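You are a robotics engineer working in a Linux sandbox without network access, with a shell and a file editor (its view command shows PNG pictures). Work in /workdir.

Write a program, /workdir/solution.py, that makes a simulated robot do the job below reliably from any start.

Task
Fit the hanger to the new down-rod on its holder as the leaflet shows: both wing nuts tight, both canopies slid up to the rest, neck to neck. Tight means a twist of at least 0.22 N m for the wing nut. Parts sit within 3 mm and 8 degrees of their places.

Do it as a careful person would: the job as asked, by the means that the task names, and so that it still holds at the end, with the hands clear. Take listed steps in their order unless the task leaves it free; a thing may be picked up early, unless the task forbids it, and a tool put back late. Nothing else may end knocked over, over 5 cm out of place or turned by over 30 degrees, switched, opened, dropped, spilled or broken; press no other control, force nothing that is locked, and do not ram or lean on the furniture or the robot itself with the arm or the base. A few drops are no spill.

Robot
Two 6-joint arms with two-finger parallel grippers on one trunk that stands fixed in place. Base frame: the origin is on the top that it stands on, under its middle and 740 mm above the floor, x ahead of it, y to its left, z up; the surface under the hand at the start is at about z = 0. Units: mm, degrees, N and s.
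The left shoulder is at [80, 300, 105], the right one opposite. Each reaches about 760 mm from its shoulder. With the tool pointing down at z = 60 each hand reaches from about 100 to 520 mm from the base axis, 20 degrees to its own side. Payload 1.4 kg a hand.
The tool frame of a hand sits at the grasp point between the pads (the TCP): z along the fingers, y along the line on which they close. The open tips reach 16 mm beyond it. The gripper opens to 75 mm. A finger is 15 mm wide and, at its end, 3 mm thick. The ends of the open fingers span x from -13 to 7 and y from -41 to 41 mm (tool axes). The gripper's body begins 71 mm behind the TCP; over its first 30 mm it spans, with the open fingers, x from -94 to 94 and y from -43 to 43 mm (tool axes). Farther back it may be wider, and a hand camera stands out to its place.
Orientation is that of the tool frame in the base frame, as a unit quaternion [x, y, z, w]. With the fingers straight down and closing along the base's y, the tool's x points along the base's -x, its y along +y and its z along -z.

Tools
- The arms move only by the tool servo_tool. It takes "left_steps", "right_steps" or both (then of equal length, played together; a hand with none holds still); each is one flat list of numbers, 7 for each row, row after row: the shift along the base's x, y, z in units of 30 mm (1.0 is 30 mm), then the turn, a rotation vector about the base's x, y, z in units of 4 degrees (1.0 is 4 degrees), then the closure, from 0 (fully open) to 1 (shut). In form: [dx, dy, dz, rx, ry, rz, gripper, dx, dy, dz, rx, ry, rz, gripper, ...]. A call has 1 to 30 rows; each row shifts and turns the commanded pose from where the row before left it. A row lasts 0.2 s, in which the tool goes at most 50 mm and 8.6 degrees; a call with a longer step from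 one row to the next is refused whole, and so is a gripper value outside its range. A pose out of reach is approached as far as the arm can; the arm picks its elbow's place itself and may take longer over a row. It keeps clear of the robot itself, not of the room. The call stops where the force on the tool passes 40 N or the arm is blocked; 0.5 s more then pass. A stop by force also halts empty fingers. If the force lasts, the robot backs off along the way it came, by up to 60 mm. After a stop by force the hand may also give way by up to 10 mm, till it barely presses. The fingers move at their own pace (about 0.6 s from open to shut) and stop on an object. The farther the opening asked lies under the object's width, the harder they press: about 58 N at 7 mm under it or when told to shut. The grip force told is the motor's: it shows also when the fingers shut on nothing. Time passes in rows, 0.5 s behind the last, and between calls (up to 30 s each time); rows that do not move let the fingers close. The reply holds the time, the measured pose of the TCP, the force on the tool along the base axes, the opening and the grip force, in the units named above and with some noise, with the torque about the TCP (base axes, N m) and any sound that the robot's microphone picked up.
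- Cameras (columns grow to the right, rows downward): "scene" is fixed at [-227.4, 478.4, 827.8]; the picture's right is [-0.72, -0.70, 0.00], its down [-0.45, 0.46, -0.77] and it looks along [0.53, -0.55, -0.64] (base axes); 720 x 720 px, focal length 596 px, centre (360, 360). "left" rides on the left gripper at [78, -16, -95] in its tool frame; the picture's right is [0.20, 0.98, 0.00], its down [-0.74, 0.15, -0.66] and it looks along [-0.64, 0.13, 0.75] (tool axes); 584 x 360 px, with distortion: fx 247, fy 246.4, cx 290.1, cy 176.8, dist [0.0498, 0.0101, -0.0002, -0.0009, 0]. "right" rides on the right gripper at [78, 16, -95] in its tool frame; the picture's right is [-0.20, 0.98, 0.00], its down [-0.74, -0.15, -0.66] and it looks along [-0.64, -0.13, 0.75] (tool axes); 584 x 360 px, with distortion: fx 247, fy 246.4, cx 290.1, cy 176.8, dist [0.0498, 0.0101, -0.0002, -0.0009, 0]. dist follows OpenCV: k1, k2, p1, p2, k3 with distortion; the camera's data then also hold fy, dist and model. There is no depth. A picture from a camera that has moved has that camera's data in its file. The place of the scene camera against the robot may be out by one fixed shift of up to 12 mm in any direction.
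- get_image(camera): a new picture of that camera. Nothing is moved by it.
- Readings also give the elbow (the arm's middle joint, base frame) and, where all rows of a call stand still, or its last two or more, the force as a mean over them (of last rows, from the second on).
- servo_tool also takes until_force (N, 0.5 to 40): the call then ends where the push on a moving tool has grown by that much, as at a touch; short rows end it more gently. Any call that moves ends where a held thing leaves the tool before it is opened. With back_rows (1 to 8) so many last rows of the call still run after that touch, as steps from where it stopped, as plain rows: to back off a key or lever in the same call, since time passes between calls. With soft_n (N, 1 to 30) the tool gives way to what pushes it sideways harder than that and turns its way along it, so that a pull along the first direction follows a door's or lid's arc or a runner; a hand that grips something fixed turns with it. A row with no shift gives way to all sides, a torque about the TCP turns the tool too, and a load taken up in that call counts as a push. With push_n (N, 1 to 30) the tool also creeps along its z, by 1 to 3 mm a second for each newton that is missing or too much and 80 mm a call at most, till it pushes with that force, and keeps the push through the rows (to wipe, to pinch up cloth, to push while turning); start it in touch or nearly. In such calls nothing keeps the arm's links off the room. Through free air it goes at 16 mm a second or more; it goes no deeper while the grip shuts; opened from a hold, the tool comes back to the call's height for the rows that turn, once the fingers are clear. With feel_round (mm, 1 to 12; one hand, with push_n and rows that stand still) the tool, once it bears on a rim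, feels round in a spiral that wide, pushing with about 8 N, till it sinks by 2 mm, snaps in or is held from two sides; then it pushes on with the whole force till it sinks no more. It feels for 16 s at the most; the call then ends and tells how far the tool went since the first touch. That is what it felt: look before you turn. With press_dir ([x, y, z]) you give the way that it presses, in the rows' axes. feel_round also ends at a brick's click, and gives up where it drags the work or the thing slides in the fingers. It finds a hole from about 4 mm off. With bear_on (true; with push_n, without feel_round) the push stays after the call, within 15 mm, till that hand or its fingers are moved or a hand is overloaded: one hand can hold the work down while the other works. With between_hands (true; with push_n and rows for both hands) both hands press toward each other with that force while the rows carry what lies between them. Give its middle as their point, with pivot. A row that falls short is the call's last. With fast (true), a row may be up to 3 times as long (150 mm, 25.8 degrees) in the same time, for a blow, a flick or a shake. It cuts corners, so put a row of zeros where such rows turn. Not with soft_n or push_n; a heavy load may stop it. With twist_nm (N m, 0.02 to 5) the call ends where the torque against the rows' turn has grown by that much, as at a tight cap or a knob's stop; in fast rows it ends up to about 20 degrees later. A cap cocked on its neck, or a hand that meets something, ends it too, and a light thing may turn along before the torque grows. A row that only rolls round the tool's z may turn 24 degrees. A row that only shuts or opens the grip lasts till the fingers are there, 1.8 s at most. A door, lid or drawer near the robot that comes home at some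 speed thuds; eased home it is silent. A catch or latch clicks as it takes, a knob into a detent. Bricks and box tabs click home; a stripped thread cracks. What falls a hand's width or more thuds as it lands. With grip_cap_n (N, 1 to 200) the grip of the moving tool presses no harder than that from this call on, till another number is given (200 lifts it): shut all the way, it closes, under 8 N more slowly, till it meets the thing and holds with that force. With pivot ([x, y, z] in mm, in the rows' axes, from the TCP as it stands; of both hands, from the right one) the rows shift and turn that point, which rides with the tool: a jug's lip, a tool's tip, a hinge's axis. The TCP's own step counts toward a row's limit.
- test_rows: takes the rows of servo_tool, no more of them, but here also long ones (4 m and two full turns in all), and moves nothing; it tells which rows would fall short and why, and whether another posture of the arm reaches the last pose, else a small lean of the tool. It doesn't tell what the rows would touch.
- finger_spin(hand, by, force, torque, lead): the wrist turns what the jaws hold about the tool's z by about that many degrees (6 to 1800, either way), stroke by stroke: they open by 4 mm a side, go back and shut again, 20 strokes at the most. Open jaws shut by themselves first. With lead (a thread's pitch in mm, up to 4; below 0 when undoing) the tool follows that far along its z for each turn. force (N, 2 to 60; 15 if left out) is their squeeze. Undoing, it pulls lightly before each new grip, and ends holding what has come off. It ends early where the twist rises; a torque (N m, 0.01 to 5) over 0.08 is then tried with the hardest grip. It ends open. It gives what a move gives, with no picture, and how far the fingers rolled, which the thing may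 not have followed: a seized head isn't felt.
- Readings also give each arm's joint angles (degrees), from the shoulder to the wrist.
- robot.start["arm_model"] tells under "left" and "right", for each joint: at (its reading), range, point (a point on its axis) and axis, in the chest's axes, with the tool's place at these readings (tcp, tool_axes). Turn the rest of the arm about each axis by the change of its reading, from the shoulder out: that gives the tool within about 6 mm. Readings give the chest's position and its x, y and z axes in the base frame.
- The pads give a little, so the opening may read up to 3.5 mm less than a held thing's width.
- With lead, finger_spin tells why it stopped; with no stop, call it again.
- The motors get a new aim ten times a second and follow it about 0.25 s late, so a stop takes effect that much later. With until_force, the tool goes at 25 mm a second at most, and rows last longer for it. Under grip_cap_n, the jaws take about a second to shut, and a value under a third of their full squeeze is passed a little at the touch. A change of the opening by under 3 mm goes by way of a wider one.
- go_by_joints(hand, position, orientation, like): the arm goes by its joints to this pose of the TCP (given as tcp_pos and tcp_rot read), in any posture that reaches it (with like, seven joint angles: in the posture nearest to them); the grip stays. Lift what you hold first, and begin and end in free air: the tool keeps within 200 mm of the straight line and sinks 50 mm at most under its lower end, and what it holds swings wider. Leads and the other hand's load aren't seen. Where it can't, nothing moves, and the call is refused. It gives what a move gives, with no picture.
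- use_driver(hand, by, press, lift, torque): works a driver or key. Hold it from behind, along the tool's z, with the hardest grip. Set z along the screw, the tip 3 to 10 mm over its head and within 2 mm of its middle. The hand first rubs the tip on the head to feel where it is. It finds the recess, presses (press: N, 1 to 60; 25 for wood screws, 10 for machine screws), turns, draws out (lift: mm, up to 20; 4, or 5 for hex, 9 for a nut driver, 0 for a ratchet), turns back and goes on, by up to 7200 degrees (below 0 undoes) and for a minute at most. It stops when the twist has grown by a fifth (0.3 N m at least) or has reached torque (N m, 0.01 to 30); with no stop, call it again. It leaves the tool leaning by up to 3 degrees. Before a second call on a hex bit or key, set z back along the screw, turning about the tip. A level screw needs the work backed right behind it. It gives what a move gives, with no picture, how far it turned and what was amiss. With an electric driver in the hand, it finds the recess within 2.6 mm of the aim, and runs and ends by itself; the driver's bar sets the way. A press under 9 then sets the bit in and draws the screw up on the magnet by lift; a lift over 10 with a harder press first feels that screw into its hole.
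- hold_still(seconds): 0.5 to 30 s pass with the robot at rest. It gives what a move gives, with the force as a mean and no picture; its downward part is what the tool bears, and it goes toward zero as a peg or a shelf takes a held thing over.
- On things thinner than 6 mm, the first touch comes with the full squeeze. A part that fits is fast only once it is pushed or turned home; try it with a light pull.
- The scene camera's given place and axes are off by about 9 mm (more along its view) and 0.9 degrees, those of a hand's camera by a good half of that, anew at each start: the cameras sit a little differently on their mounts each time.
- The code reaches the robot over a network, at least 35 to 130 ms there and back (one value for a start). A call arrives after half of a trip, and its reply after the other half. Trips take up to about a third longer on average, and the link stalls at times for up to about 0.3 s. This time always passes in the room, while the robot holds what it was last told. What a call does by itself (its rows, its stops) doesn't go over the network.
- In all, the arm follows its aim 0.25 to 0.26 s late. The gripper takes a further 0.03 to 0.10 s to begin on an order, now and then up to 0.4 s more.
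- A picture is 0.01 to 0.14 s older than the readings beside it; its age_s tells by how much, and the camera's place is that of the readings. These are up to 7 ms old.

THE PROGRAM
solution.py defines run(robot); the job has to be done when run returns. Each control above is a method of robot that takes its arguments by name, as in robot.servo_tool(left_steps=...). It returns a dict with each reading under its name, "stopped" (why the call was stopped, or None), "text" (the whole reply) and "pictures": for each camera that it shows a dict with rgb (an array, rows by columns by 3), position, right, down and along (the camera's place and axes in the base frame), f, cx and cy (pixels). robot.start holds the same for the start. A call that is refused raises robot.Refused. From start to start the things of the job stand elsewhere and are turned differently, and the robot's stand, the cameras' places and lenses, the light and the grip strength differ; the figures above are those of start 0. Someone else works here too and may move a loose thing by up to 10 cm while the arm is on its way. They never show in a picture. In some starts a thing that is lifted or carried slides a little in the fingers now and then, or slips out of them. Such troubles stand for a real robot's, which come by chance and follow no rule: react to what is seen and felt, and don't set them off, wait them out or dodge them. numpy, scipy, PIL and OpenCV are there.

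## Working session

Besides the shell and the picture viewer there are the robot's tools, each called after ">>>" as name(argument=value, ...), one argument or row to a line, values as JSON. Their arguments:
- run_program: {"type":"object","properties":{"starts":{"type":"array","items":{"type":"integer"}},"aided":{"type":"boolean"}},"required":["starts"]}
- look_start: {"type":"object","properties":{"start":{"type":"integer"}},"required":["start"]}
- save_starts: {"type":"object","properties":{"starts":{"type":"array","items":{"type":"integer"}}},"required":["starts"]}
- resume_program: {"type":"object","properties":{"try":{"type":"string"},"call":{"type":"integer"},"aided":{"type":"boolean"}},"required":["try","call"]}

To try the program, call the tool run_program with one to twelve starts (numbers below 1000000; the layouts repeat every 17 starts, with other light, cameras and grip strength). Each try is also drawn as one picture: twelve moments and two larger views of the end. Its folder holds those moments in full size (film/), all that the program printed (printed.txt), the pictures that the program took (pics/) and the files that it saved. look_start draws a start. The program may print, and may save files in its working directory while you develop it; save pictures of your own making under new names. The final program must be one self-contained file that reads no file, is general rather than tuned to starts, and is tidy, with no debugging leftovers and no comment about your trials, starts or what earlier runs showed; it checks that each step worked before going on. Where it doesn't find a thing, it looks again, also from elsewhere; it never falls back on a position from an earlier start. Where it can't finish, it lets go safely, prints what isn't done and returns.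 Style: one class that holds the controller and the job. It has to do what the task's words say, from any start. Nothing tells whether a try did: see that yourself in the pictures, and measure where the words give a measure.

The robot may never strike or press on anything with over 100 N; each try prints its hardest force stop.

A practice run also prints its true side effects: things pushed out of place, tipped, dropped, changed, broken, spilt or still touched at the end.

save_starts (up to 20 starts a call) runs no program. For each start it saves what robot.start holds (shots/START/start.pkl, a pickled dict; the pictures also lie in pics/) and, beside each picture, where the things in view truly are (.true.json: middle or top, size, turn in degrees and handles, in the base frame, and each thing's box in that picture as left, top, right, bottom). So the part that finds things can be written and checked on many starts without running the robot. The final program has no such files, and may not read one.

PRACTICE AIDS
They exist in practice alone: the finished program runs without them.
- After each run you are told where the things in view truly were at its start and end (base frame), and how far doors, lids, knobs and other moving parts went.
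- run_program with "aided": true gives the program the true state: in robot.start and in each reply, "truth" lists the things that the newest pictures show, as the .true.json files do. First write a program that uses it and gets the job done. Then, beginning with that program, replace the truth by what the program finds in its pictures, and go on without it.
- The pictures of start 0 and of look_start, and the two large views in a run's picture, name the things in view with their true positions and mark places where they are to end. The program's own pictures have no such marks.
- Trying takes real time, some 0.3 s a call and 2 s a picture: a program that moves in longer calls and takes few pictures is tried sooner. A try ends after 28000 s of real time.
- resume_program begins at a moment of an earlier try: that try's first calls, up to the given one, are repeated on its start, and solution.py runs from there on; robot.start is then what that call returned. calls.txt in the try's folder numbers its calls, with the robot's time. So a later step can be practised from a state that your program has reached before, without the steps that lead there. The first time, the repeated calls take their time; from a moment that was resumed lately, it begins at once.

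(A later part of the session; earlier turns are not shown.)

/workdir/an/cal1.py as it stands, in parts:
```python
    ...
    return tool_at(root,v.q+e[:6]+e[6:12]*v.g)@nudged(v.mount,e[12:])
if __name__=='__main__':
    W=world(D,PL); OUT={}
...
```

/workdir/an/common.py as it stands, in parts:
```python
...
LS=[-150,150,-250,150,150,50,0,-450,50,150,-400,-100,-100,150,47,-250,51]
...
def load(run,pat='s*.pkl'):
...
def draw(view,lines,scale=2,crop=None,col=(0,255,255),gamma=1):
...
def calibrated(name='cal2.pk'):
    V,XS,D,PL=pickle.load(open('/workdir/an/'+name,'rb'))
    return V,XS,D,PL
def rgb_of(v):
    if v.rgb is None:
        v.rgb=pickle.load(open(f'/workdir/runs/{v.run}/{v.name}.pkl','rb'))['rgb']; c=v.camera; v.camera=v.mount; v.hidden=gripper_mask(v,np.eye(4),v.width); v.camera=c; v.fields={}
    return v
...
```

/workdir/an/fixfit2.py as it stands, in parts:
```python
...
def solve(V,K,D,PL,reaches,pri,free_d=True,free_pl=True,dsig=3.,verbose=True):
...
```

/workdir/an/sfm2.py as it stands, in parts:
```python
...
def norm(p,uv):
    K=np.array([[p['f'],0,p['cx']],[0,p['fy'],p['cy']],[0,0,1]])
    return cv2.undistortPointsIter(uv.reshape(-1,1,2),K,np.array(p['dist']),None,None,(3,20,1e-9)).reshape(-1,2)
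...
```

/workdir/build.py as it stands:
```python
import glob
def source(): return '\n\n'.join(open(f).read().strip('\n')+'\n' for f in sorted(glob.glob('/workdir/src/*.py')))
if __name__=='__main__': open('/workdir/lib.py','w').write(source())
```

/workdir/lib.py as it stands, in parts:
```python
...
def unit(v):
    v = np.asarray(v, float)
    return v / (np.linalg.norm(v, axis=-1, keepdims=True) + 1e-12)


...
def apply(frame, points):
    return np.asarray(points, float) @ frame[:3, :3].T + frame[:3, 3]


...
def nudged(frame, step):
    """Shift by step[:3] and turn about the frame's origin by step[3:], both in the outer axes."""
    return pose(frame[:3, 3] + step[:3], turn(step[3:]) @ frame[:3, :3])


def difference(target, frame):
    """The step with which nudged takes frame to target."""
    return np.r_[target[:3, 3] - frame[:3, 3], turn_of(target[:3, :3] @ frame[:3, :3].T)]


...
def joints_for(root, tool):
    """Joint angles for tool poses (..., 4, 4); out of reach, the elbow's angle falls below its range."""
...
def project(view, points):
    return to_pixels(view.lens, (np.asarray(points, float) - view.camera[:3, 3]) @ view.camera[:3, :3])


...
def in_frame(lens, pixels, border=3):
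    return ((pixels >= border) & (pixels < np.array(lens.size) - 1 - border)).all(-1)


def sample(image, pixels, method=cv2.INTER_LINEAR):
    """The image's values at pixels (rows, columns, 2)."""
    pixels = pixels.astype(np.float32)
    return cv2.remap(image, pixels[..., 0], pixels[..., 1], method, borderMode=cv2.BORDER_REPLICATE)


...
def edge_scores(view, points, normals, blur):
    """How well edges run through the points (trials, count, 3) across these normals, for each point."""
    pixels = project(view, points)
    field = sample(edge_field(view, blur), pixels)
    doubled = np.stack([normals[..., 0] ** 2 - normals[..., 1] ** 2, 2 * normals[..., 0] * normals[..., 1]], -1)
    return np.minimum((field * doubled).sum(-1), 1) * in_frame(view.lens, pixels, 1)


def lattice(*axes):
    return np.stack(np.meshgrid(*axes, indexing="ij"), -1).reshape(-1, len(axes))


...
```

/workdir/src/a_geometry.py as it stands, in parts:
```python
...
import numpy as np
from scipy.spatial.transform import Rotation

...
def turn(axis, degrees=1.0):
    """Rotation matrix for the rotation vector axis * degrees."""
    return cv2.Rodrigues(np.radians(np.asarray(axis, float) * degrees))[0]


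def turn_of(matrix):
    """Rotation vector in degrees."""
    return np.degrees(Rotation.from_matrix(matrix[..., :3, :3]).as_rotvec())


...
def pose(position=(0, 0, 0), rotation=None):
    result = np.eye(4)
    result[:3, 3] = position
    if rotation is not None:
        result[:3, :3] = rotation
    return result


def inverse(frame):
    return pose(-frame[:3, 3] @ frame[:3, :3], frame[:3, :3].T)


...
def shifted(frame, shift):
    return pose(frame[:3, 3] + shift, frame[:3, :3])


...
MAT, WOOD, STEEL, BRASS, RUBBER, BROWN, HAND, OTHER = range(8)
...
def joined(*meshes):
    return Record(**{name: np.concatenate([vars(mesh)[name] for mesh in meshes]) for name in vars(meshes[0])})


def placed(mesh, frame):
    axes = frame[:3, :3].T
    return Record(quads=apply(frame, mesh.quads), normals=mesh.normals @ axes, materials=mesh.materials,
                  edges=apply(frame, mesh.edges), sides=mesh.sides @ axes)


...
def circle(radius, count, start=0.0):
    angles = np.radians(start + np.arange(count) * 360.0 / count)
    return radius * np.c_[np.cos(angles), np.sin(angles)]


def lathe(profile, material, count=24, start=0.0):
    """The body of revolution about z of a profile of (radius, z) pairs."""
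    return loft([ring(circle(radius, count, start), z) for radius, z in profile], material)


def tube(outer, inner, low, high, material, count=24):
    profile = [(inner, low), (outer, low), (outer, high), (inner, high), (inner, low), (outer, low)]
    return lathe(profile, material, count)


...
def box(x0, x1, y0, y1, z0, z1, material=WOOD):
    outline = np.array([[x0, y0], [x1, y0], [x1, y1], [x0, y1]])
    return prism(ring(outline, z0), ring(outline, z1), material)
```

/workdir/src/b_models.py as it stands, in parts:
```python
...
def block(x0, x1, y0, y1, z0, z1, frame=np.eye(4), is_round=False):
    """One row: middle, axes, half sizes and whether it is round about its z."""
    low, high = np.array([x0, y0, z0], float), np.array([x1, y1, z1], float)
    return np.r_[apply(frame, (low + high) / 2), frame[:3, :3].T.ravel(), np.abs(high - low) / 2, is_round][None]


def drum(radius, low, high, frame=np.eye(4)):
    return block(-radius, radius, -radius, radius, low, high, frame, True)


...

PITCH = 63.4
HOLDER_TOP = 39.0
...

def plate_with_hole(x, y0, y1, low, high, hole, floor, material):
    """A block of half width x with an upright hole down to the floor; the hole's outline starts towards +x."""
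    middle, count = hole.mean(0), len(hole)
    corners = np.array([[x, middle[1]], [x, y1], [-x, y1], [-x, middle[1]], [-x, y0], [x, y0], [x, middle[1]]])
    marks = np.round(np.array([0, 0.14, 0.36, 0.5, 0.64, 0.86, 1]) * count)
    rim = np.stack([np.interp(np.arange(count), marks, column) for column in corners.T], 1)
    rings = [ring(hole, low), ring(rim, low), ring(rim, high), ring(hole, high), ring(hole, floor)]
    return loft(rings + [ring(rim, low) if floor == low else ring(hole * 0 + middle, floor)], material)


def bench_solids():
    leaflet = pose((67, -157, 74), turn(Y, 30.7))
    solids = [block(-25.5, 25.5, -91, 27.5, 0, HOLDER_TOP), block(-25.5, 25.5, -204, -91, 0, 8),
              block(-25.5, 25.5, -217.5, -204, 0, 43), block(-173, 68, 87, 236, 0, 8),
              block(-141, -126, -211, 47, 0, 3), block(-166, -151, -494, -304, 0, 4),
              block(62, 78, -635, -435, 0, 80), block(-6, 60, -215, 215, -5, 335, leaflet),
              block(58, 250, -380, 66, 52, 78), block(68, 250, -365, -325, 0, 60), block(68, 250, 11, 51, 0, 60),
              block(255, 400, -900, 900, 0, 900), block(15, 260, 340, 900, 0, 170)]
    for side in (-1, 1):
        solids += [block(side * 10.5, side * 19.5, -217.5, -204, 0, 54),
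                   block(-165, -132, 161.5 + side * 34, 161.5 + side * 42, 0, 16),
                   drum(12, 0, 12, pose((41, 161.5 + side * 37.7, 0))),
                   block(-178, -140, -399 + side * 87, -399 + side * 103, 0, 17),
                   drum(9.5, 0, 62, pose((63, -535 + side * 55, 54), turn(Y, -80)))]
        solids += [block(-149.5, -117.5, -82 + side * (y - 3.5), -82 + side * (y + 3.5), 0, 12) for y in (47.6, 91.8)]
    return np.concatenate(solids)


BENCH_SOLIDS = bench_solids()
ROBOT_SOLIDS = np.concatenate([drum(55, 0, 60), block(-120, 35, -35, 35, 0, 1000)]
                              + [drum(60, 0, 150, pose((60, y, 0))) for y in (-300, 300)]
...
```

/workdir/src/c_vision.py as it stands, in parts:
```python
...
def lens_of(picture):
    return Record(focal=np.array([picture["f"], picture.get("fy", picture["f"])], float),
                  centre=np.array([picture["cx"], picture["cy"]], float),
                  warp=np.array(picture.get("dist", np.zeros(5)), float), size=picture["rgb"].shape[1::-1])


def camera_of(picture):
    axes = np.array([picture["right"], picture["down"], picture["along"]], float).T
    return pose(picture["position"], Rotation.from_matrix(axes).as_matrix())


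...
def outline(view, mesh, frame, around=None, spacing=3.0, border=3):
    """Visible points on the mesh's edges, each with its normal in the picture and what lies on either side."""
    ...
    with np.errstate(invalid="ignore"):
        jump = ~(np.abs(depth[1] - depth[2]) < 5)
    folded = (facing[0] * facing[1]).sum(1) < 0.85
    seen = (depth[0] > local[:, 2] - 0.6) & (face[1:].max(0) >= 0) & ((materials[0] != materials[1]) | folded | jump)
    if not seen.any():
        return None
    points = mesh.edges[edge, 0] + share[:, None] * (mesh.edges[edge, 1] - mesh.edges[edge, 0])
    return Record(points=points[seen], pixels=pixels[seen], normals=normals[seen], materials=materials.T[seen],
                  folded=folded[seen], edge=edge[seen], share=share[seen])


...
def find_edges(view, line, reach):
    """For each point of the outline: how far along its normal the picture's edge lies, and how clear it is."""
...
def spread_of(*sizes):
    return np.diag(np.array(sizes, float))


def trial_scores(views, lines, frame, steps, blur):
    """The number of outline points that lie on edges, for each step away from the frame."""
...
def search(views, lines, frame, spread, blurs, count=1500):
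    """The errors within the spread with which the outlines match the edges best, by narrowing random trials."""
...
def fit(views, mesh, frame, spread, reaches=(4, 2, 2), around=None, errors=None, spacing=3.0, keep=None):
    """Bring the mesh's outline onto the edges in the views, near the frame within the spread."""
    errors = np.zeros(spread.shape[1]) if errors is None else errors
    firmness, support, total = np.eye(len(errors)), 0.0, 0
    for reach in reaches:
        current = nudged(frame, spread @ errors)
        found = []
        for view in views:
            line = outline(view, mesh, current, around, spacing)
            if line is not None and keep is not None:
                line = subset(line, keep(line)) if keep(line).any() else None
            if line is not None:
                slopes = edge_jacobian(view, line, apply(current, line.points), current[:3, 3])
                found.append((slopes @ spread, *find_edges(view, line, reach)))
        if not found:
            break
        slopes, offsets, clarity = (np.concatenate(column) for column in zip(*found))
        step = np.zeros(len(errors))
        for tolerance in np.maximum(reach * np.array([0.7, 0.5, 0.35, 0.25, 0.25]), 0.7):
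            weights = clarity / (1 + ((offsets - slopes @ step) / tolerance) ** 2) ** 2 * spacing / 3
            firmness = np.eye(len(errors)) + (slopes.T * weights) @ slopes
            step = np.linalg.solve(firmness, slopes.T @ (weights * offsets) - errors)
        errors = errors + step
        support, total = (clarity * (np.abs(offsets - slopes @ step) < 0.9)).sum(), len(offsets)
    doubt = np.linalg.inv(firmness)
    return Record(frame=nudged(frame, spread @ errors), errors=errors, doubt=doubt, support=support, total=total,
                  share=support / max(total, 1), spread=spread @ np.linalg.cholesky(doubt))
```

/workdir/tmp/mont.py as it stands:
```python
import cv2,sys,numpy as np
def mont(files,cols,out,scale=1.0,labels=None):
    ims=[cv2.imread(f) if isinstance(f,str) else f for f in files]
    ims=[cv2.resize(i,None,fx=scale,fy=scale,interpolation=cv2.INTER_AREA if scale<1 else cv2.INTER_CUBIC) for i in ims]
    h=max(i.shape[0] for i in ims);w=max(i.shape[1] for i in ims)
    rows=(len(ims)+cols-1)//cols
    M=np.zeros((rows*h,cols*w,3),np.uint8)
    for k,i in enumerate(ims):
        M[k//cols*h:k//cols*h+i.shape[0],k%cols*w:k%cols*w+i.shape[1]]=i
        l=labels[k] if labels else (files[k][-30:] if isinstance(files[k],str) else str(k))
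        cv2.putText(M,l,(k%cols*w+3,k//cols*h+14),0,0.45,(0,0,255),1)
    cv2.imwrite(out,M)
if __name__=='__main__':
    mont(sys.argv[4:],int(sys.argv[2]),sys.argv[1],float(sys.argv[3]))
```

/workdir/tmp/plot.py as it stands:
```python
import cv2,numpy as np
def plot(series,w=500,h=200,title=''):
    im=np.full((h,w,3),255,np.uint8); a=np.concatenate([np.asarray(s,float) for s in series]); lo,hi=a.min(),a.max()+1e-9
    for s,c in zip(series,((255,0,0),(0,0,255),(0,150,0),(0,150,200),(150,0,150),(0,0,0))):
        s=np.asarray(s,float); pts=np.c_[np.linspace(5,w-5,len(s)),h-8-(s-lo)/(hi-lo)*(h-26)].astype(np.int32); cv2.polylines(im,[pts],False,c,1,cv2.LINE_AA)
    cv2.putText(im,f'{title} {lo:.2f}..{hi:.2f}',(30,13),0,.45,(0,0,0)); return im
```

View /workdir/tmp/a.png

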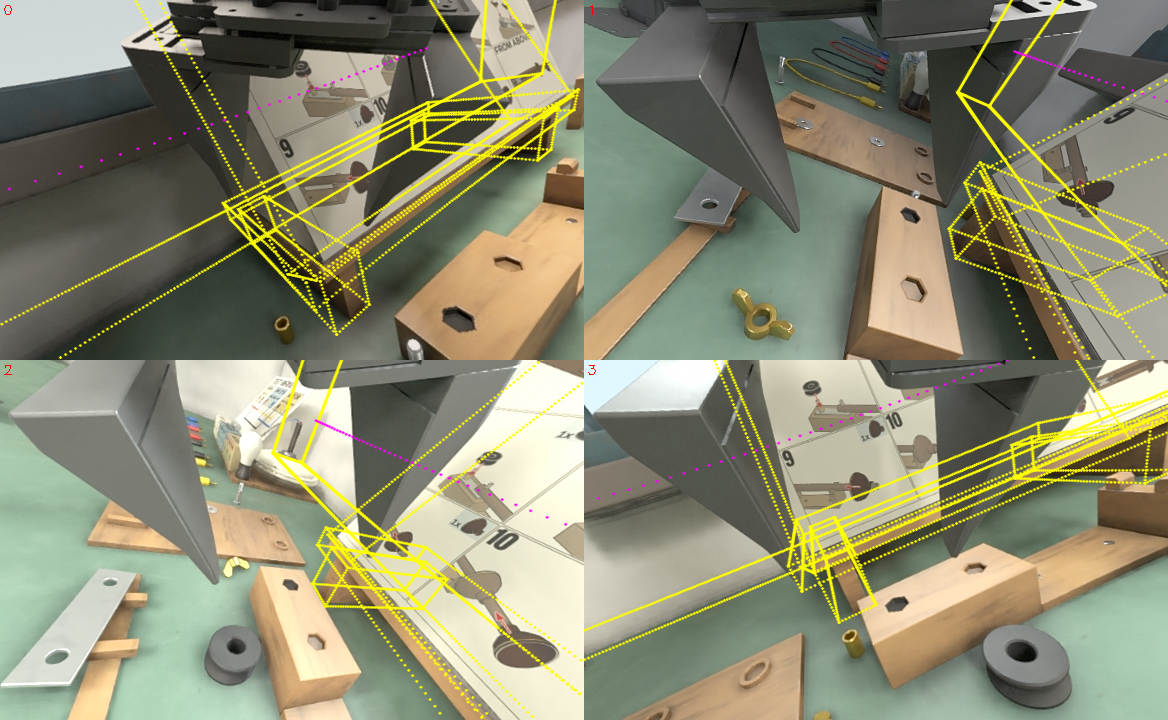

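```bash
cd /workdir; cat > an/z.py <<'E'
from cad import *
V,XS,D,PL=calibrated(); ims=[]
xs=np.arange(40,340,1.5); zs=np.arange(-10,260,1.5); G=lattice(zs,xs)
R={'a':(90,250),'b':(-300,-20),'c':(-600,-420)}; acc={k:np.zeros(len(G)) for k in R}; cnt={k:np.zeros(len(G)) for k in R}
ax=np.arange(40,340,1.5); 
for v in V[::2]:
    rgb_of(v)
    for k,(y0,y1) in R.items():
        for y in np.linspace(y0,y1,5):
            P=np.c_[G[:,1],np.full(len(G),y),G[:,0]]; d=(P-v.camera[:3,3])@v.camera[:3,2]
            if d.max()<50: continue
            px=project(v,P); ok=in_frame(v.lens,px)&(d>50)&(d<450)
            if not ok.any(): continue
            t=unit(project(v,P+[0,1,0])-px); n=np.c_[t[:,1],-t[:,0]]; sh=(len(zs),len(xs))
            ok&=sample(v.hidden,px.reshape(sh+(2,)),0).ravel()==0
            acc[k]+=edge_scores(v,P.reshape(sh+(3,)),n.reshape(sh+(2,)),0).ravel()*ok; cnt[k]+=ok
    v.rgb=None; v.fields={}
for k in R:
    a=(acc[k]/(cnt[k]+15)).reshape(len(zs),len(xs)); im=cv2.applyColorMap((np.clip(a/a.max(),0,1)*255).astype(np.uint8)[::-1],cv2.COLORMAP_INFERNO); ims.append(im)
    pk=(a==cv2.dilate(a,np.ones((7,7))))&(a>.5*a.max()); print(k,[(xs[j],zs[i],round(a[i,j],2)) for i,j in zip(*np.nonzero(pk))][:25])
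mont(ims,3,'/workdir/tmp/a.png',1.9)
E
cd an; python z.py | sed 's/np.float64//g'
```

```text
a [((275.5), (-1.0), (0.51)), ((68.5), (8.0), (0.68))]
b [((61.0), (62.0), (0.79)), ((64.0), (78.5), (0.74)), ((67.0), (86.0), (0.44))]
c [((272.5), (-1.0), (0.2)), ((64.0), (0.5), (0.33)), ((209.5), (0.5), (0.17)), ((203.5), (3.5), (0.18)), ((224.5), (3.5), (0.19)), ((56.5), (6.5), (0.26)), ((196.0), (6.5), (0.18)), ((44.5), (9.5), (0.17)), ((215.5), (11.0), (0.18)), ((206.5), (15.5), (0.19)), ((41.5), (17.0), (0.18)), ((199.0), (18.5), (0.17)), ((242.5), (21.5), (0.19)), ((187.0), (24.5), (0.18)), ((203.5), (24.5), (0.18)), ((157.0), (27.5), (0.17)), ((211.0), (32.0), (0.17)), ((229.0), (32.0), (0.19)), ((158.5), (38.0), (0.18)), ((100.0), (44.0), (0.23)), ((145.0), (44.0), (0.18)), ((172.0), (44.0), (0.17)), ((110.5), (62.0), (0.18)), ((65.5), (75.5), (0.27)), ((77.5), (78.5), (0.32))]
```

View /workdir/tmp/a.png

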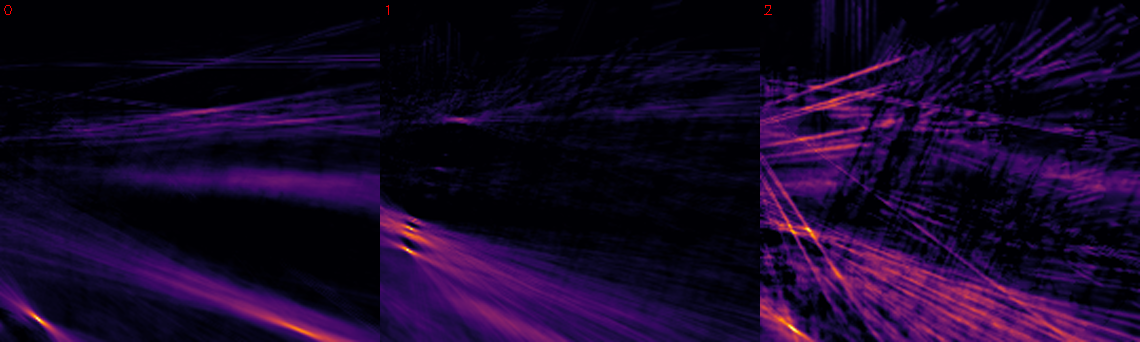

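```bash
cd /workdir; grep -ho '{"name": "hanger leaflet[^}]*}' shots/0/pics/*scene*.json shots/10/pics/*scene*.json; python - <<'E'
s=open('src/b_models.py').read()
a=s.index('PITCH = 63.4'); b=s.index('def plate_with_hole'); 
s=s[:a]+'''PITCH = 64.0
HOLDER_TOP = 40.0
POCKET_DEPTH = 5.5
REST_END = -221.0


'''+s[b:]
a=s.index('def bench_solids'); b=s.index('ROBOT_SOLIDS =')
s=s[:a]+'''def bench_models():
    """The mesh and the solids of the holder, the tray, the racks, the peg board and the leaflet's stand."""
    boxes = [(-26, 26, -207, -92, 0, 8), (-26, 26, REST_END, -207, 0, 43), (-174.8, 70, 86.1, 236.1, 0, 8),
             (-143, -127, -214, 46, 0, 3), (-168.3, -152.5, -505, -315, 0, 3), (65, 78, -632, -448, 0, 77.5)]
    meshes = [plate_with_hole(26, low, high, 0, HOLDER_TOP, circle(9, 6) + [0, y], HOLDER_TOP - 0.1, WOOD)
              for y, low, high in ((0, -32, 26), (-PITCH, -92, -32))]
    meshes[0].materials[-6:] = OTHER
    solids = [block(-26, 26, -92, 26, 0, HOLDER_TOP)]
    for side in (-1, 1):
        boxes += [(*sorted((side * 10.5, side * 20)), REST_END, -207, 43, 54),
                  (-166.8, -133, 157.1 + side * 38, 165.1 + side * 38, 8, 16),
                  (-179.3, -141.5, -418 + side * 95.4, -402 + side * 95.4, 0, 8)]
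        boxes += [(x, x + 7.6, -418 + side * 95.4, -402 + side * 95.4, 8, 16) for x in (-179.3, -149.1)]
        boxes += [(-151, -119, -88 + side * y, -80 + side * y, 0, 12) for y in (48, 92)]
        cup, peg = pose((39.5, 161.1 + side * 38, 0)), pose((65, -540 + side * 54, 52), turn(Y, -81))
        meshes += [placed(tube(12, 8.8, 8, 11.5, WOOD, 16), cup),
                   placed(lathe([(8.5, 0), (8.5, 56), (0, 56)], WOOD, 16), peg)]
        solids += [drum(12, 0, 11.5, cup), drum(9, 0, 57, peg)]
    solids += [block(*sizes) for sizes in boxes]
    solids += [block(-4, 60, -215, 215, 0, 305, LEAFLET), block(59, 275, -380, 66, 58, 80),
               block(66, 275, -365, -325, 0, 60), block(66, 275, 11, 51, 0, 60),
               block(270, 400, -1200, 1200, 0, 900), block(15, 275, 340, 1200, 0, 170)]
    return joined(*meshes, *[box(*sizes) for sizes in boxes]), np.concatenate(solids)


LEAFLET = pose((64, -157, 76), turn(Y, 20))
BENCH_MESH, BENCH_SOLIDS = bench_models()
'''+s[b:]
open('src/b_models.py','w').write(s)
s=open('src/c_vision.py').read()
s=s.replace('''                  folded=folded[seen], edge=edge[seen], share=share[seen])
''','''                  edge=edge[seen], share=share[seen], weight=elbow_room(pixels[seen], normals[seen], spacing))


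def elbow_room(pixels, normals, spacing):
    """A weight for each point of an outline: low where another edge runs too close beside it to be told apart."""
    a, b = cKDTree(pixels).query_pairs(2.5 + spacing / 2, output_type="ndarray").T
    apart = np.abs(((pixels[a] - pixels[b]) * normals[a]).sum(1))
    crowded = (np.abs((normals[a] * normals[b]).sum(1)) > 0.97) & (apart > 0.6) & (apart < 2.8)
    weight = np.ones(len(pixels))
    weight[np.r_[a[crowded], b[crowded]]] = 0.15
    return weight
''')
s=s.replace('found.append((slopes @ spread, *find_edges(view, line, reach)))','found.append((slopes @ spread, *find_edges(view, line, reach), line.weight))')
s=s.replace('slopes, offsets, clarity = (','slopes, offsets, clarity, room = (').replace('weights = clarity / (1','weights = room * clarity / (1')
s=s.replace('''support, total = (clarity * (np.abs(offsets - slopes @ step) < 0.9)).sum(), len(offsets)''','''support, total = (room * clarity * (np.abs(offsets - slopes @ step) < 0.9)).sum(), room.sum()''')
s+='''

def find_bench(view):
    """Where the bench stands in the frame of this distant view's camera pose."""
    best = (-np.inf, None)
    for y in np.arange(-500, 501, 125):
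        for yaw in (-8, -4, 0, 4, 8):
            frame = pose((450, y, 0), turn(Z, yaw))
            line = outline(view, BENCH_MESH, frame, spacing=6, border=-100)
            if line is not None:
                steps = lattice(np.arange(-100, 101, 6), np.arange(-63, 64, 6), *[[0]] * 4)
                scores = trial_scores([view], [line], frame, steps, 2)
                best = max(best, (scores.max(), shifted(frame, steps[scores.argmax(), :3])), key=lambda pair: pair[0])
    spread = spread_of(6, 6, 8, 0.6, 0.6, 1.2)
    errors = search([view], [outline(view, BENCH_MESH, best[1], spacing=5)], best[1], spread, (2, 1, 1), 600)
    return fit([view], BENCH_MESH, best[1], spread, (3, 2, 2), errors=errors)
'''
open('src/c_vision.py','w').write(s)
s=open('src/a_geometry.py').read()
s=s.replace('from scipy.spatial.transform','from scipy.spatial import cKDTree\nfrom scipy.spatial.transform')
open('src/a_geometry.py','w').write(s)
E
cat > an/z.py <<'E'
from common import *
out=[]; S=[]
for k in range(17):
    p=pickle.load(open(f'/workdir/shots/{k}/start.pkl','rb'))['pictures']['scene']; v=Record(rgb=p['rgb'],lens=lens_of(p),camera=camera_of(p),hidden=None,fields={}); t=time.time()
    f=find_bench(v); print(k,round(time.time()-t,1),f.frame[:3,3]-[455.5,LS[k]+157,0],turn_of(f.frame),round(f.share,2),round(f.support),v.camera[:3,3].round()); v.camera=inverse(f.frame)@v.camera; v.fields={}; S.append(v)
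pickle.dump(S,open('scenes.pk','wb'))
E
cd an; python z.py
```

```text
{"name": "hanger leaflet", "centre": [606.0, -150.0, 214.0], "size": [420.0, 165.0, 279.0], "yaw": -90.0, "tilt": 0, "foot_top_z": [74.0, 353.0], "box": [155, 155, 372, 379]}
{"name": "hanger leaflet", "centre": [556.0, -400.0, 214.0], "size": [420.0, 165.0, 279.0], "yaw": -90.0, "tilt": 0, "foot_top_z": [74.0, 353.0], "box": [24, 69, 260, 396]}
0 4.9 [15.5  13.46 11.42] [ 0.78 -0.87 -0.23] 0.65 399 [-227.  478.  828.]
1 5.2 [ 8.62 27.55 19.03] [ 0.42 -0.28  0.01] 0.71 724 [-564. -701.  831.]
2 4.7 [14.47  2.27 -4.57] [-0.06 -0.24  0.1 ] 0.76 640 [ 102.  -82. 1103.]
3 5.3 [-17.51   3.27  -4.25] [ 0.32  0.67 -0.3 ] 0.59 547 [ -24.  948. 1110.]
4 5.5 [10.09  1.26 14.95] [-0.46 -0.52  0.08] 0.65 596 [ -78. -553.  856.]
5 8.2 [ 9.66  9.79 17.68] [ 0.38 -0.26  0.18] 0.74 869 [-167. -482. 1027.]
6 6.6 [ 8.81 -9.36  2.47] [-0.9   0.23  0.48] 0.48 437 [118. 559. 909.]
7 6.9 [  5.26  -2.83 -13.64] [-0.59 -0.31 -0.22] 0.73 711 [ -123. -1312.   987.]
8 7.5 [18.88  6.29  1.06] [-0.82 -0.35 -0.29] 0.56 537 [ -84. -597.  743.]
9 7.8 [ 3.06  1.82 -4.72] [-0.01  1.18 -0.6 ] 0.75 849 [-120. -324.  943.]
10 8.6 [-19.83   8.72  18.8 ] [-0.36 -0.66  0.26] 0.72 587 [-207.  508. 1232.]
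11 7.8 [26.04  1.98 16.78] [-0.85 -0.83  0.18] 0.61 544 [-433.  680.  893.]
12 8.8 [ -4.48 -13.     4.41] [-1.51  0.65  0.37] 0.56 630 [-175.  574.  702.]
13 8.0 [8.5  6.56 7.07] [-0.12 -0.66  0.6 ] 0.72 757 [  25. -321.  942.]
14 6.4 [14.32 10.72 11.3 ] [ 0.13 -0.29 -0.01] 0.67 511 [-196. -554. 1247.]
15 5.1 [13.22 18.45  0.74] [-0.02  0.01  0.4 ] 0.86 589 [ 106. -191. 1117.]
16 6.2 [  0.61 -14.35   1.21] [-0.66  0.01 -0.08] 0.58 421 [-216.  683. 1234.]
```

```bash
cd /workdir; cat > an/z.py <<'E'
from common import *
S=pickle.load(open('scenes.pk','rb')); ims=[]
def sheet(a,l):
    c=apply(pose((64,-157,76),turn(Y,a)),[[0,-210,0],[0,-210,l],[0,210,l],[0,210,0]]); return np.concatenate([np.linspace(p,q,50) for p,q in zip(c,c[1:])])
for k in (2,3,7,15):
    v=S[k]; c=project(v,np.array([150,-130,180.])); g=np.linspace([200,-700,180],[200,500,180],120)
    ims.append(draw(v,[project(v,sheet(20,297)),project(v,g),project(v,sheet(30.7,324))],1.3,(c[0]-220,c[1]-150,c[0]+220,c[1]+150)))
mont(ims,2,'/workdir/tmp/a.png')
E
cd an; python z.py
```

```text
(no output)
```

View /workdir/tmp/a.png

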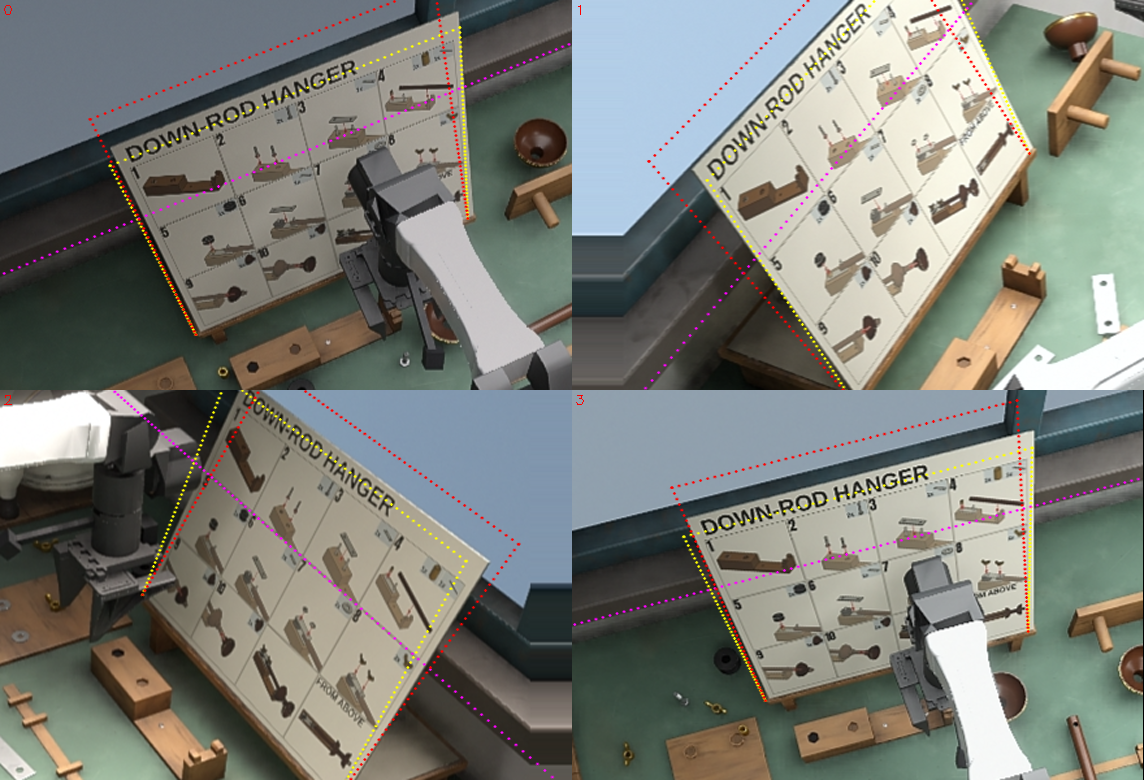

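```bash
cd /workdir; python - <<'E'
s=open('src/b_models.py').read()
s=s.replace('''block(270, 400, -1200, 1200, 0, 900), block(15, 275, 340, 1200, 0, 170)]''','''block(270, 400, -1200, 1200, 0, 900), block(195, 275, -1200, 1200, 142, 182),
               block(240, 275, -1200, 1200, 180, 900), block(15, 275, 340, 1200, 0, 170)]''').replace('pose((64, -157, 76), turn(Y, 20))','pose((66, -157, 76), turn(Y, 21))')
open('src/b_models.py','w').write(s)
E
cat > an/kinfit.py <<'E'
from cal1 import *
V,XS,D,PL=calibrated()
V=[v for v in V if v.info is not None and np.sqrt(np.diag(np.linalg.inv(v.info+np.eye(6)*1e-3)))[3:].max()<.25]; print(len(V))
groups={}
for v in V:
    v.lag=joints_for(ROOTS[v.hand],v.aim)-v.q; v.meas=nudged(v.camera,np.linalg.solve(v.info,v.eta)); v.cov=np.linalg.inv(v.info); groups.setdefault((v.run,v.hand),[]).append(v)
Q0=np.array([0,20,90,60,0,0])
TERMS=dict(off=(6,3),grav=(6,.2),mount=(6,[.8]*3+[.3]*3),stand=(3,[30,30,2]),scale=(6,1),lag=(6,.5),back=(6,.3),gsign=(6,.5),base=(3,[3,.5,.5]),link=(18,1.5),sin=(12,.5),sin2=(12,.3),axes=(18,.4))
def camera(v,p):
    z=lambda k:p.get(k,np.zeros(TERMS[k][0])); r=np.radians(v.q)
    q=v.q+z('off')+z('grav')*v.g+z('scale')*(v.q-Q0)/57.3+z('lag')*v.lag+z('back')*np.tanh(v.lag/DEAD_BAND*3)+z('gsign')*np.tanh(v.g/.15)+z('sin')[:6]*np.sin(r)+z('sin')[6:]*np.cos(r)+z('sin2')[:6]*np.sin(2*r)+z('sin2')[6:]*np.cos(2*r)
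    s=z('stand'); b=z('base'); f=pose((v.st[0]+s[0],v.st[1]+s[1],b[0]),turn(Z,s[2]))@ROOTS[v.hand]@pose(rotation=turn([b[1],b[2],0]))
    for j in range(6): f=f@pose(JOINT_STEPS[j]+z('link')[3*j:3*j+3],turn(z('axes')[3*j:3*j+3])@turn(JOINT_AXES[j],q[j]))
    return f@pose(WRIST_TO_TOOL)@nudged(v.mount,z('mount'))
pre={}
for key,vs in groups.items():
    x=XS[key[0]]; e=x[3+18*HANDS.index(key[1]):][:18]; p0=dict(off=e[:6],grav=e[6:12],stand=x[:3])
    for v in vs:
        C=camera(v,p0); v.Jk={}
        for k,(n,s) in TERMS.items(): v.Jk[k]=np.array([difference(camera(v,{**p0,k:p0.get(k,0)+.01*u}),C)/.01 for u in np.eye(n)]).T
        v.r=difference(v.meas,C)+sum(v.Jk[k]@p0[k] for k in p0)
def test(terms,show=()):
    L=np.diag([.5]*3+[.15]*3)**2; E=[]; ll=0
    sig=np.concatenate([np.ones(TERMS[k][0])*TERMS[k][1] for k in terms])
    for key,vs in groups.items():
        A=np.array([np.concatenate([v.Jk[k] for k in terms],1) for v in vs]); r=np.array([v.r for v in vs]); Wi=np.array([np.linalg.inv(v.cov+L) for v in vs]); w=np.ones(len(vs))
        for it in range(4):
            Hs=np.einsum('n,nij,nik,nkl->njl',w,A,Wi,A,optimize=True); gs=np.einsum('n,nij,nik,nk->nj',w,A,Wi,r,optimize=True); H=Hs.sum(0)+np.diag(1/sig**2); x=np.linalg.solve(H,gs.sum(0)); e=r-A@x; w=1/(1+np.einsum('ni,nij,nj->n',e,Wi,e)/20)
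        for i,v in enumerate(vs):
            e=r[i]-A[i]@np.linalg.solve(H-Hs[i],gs.sum(0)-gs[i]); tip=apply(v.camera@inverse(v.mount),[0,0,10])-v.camera[:3,3]; v.e=e; E.append(np.r_[e[:3]+np.cross(np.radians(e[3:]),tip),e[3:]])
        o=0
        for k in terms:
            if k in show: print('   ',key[0][-2:],key[1][0],k,x[o:o+TERMS[k][0]])
            o+=TERMS[k][0]
    E=np.array(E); print(terms[4:],'LOO tip',1.48*np.median(np.abs(E),0),'p90',np.percentile(np.linalg.norm(E[:,:3],axis=1),90).round(2))
B=['off','grav','mount','stand']
if __name__=='__main__':
    test(B)
    for k in TERMS:
        if k not in B: test(B+[k])
    test(list(TERMS))
E
cd an; time python kinfit.py
```

```text
311
[] LOO tip [0.77 0.99 0.88 0.25 0.16 0.18] p90 2.28
['scale'] LOO tip [0.68 0.97 0.89 0.25 0.15 0.2 ] p90 2.24
['lag'] LOO tip [0.71 0.98 0.76 0.21 0.15 0.19] p90 2.23
['back'] LOO tip [0.77 0.94 0.84 0.23 0.14 0.19] p90 2.35
['gsign'] LOO tip [0.68 0.97 0.85 0.24 0.16 0.18] p90 2.21
['base'] LOO tip [0.62 0.91 0.49 0.14 0.11 0.17] p90 1.77
['link'] LOO tip [0.66 1.   0.87 0.26 0.15 0.18] p90 2.17
['sin'] LOO tip [0.69 0.96 0.91 0.25 0.15 0.19] p90 2.25
['sin2'] LOO tip [0.69 0.97 0.91 0.26 0.16 0.2 ] p90 2.28
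['axes'] LOO tip [0.72 0.96 0.48 0.13 0.12 0.17] p90 1.84
['scale', 'lag', 'back', 'gsign', 'base', 'link', 'sin', 'sin2', 'axes'] LOO tip [0.59 0.89 0.36 0.09 0.09 0.18] p90 1.75
real	0m28.991s
user	0m28.615s
sys	0m0.268s
```

```bash
cd /workdir/an; cat > z.py <<'E'
from kinfit import *
from plot import plot
test(B+['base'],('base','grav'))
for k in ('lag','gsign','axes','scale','link'): test(B+['base',k])
test(B+['base','lag','gsign'],('lag','gsign'))
ims=[]
for key,vs in list(groups.items())[:6]:
    vs=sorted(vs,key=lambda v:v.name); e=np.array([np.linalg.solve(v.Jk['off'].T@np.diag([1]*3+[12]*3)@v.Jk['off']+np.eye(6)*3,v.Jk['off'].T@np.diag([1]*3+[12]*3)@v.e) for v in vs]); dq=np.diff([v.q for v in vs],axis=0)
    print(key,e.std(0),'corr dq',np.corrcoef(e[1:,0],np.sign(dq[:,0]))[0,1].round(2),'lag',np.corrcoef(e[:,0],[v.lag[0] for v in vs])[0,1].round(2),'auto',np.corrcoef(e[1:,0],e[:-1,0])[0,1].round(2))
    ims.append(plot([e[:,0],np.r_[0,np.clip(dq[:,0]/50,-.2,.2)]],380,170))
mont(ims,3,'/workdir/tmp/a.png')
E
python z.py
```

```text
311
    17 l grav [0.   0.03 0.06 0.29 0.29 0.03]
    17 l base [ 1.37  0.34 -1.09]
    17 r grav [ 0.    0.04  0.08  0.27  0.36 -0.01]
    17 r base [-3.34 -0.24 -0.78]
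    18 l grav [ 0.    0.03  0.08  0.41  0.6  -0.  ]
    18 l base [-4.93 -0.1  -0.31]
    19 l grav [0.   0.05 0.08 0.34 0.37 0.05]
    19 l base [-3.03  0.56 -0.67]
    19 r grav [0.   0.04 0.04 0.34 0.53 0.  ]
    19 r base [-1.74 -0.02 -1.07]
    23 l grav [ 0.    0.03  0.04  0.43  0.53 -0.  ]
    23 l base [-2.24 -0.17 -0.78]
    23 r grav [ 0.    0.03  0.13  0.4   0.35 -0.03]
    23 r base [-0.48  0.03 -0.87]
    24 l grav [0.   0.04 0.07 0.16 0.16 0.  ]
    24 l base [ 1.73  0.24 -0.11]
    24 r grav [ 0.    0.04  0.15  0.3   0.42 -0.01]
    24 r base [-2.06 -0.08 -0.39]
    31 l grav [ 0.    0.03  0.02  0.27  0.5  -0.02]
    31 l base [-0.55  0.02 -0.87]
['base'] LOO tip [0.62 0.91 0.49 0.14 0.11 0.17] p90 1.77
['base', 'lag'] LOO tip [0.63 0.93 0.39 0.1  0.1  0.17] p90 1.7
['base', 'gsign'] LOO tip [0.62 0.93 0.52 0.11 0.1  0.17] p90 1.72
['base', 'axes'] LOO tip [0.61 0.96 0.48 0.15 0.12 0.17] p90 1.78
['base', 'scale'] LOO tip [0.62 0.93 0.52 0.12 0.12 0.16] p90 1.76
['base', 'link'] LOO tip [0.61 0.97 0.51 0.14 0.12 0.17] p90 1.77
    17 l lag [-0.33 -0.15 -0.04 -0.11 -0.19 -0.1 ]
    17 l gsign [0.   0.02 0.01 0.19 0.12 0.04]
    17 r lag [-0.41 -0.21 -0.26 -0.12 -0.17 -0.14]
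    17 r gsign [ 0.    0.01 -0.    0.21  0.19 -0.21]
    18 l lag [-0.13 -0.11 -0.03 -0.08 -0.13 -0.15]
    18 l gsign [ 0.   -0.01 -0.    0.22  0.27 -0.06]
    19 l lag [-0.89 -0.2  -0.18 -0.11 -0.13 -0.13]
    19 l gsign [ 0.   -0.    0.01  0.25  0.24  0.3 ]
    19 r lag [-0.64 -0.22 -0.17 -0.11 -0.02 -0.04]
    19 r gsign [0.   0.01 0.01 0.17 0.23 0.  ]
    23 l lag [-0.13 -0.13 -0.08 -0.1  -0.08 -0.09]
    23 l gsign [ 0.    0.01 -0.    0.21  0.24  0.01]
    23 r lag [-0.13 -0.14 -0.14 -0.09 -0.02 -0.11]
    23 r gsign [ 0.    0.02 -0.02  0.23  0.22 -0.28]
    24 l lag [-0.15 -0.18 -0.04 -0.05 -0.02 -0.1 ]
    24 l gsign [ 0.   -0.01 -0.    0.06  0.15 -0.11]
    24 r lag [-0.27 -0.16 -0.06 -0.11 -0.11 -0.07]
    24 r gsign [ 0.    0.   -0.01  0.18  0.19  0.01]
    31 l lag [-0.13 -0.11 -0.08 -0.07 -0.19 -0.1 ]
    31 l gsign [ 0.    0.   -0.    0.14  0.16 -0.18]
['base', 'lag', 'gsign'] LOO tip [0.61 0.93 0.35 0.08 0.09 0.16] p90 1.59
('008_start17', 'left') [0.13 0.09 0.11 0.1  0.08 0.08] corr dq -0.27 lag -0.03 auto -0.09
('008_start17', 'right') [0.15 0.12 0.1  0.1  0.12 0.14] corr dq -0.32 lag -0.12 auto -0.13
('008_start18', 'left') [0.14 0.06 0.07 0.08 0.08 0.07] corr dq -0.76 lag 0.09 auto -0.16
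('008_start19', 'left') [0.12 0.05 0.08 0.07 0.05 0.06] corr dq -0.38 lag 0.05 auto -0.01
('008_start19', 'right') [0.13 0.06 0.08 0.06 0.07 0.07] corr dq -0.51 lag -0.0 auto 0.08
('008_start23', 'left') [0.13 0.07 0.09 0.09 0.08 0.08] corr dq -0.66 lag 0.01 auto -0.02
```

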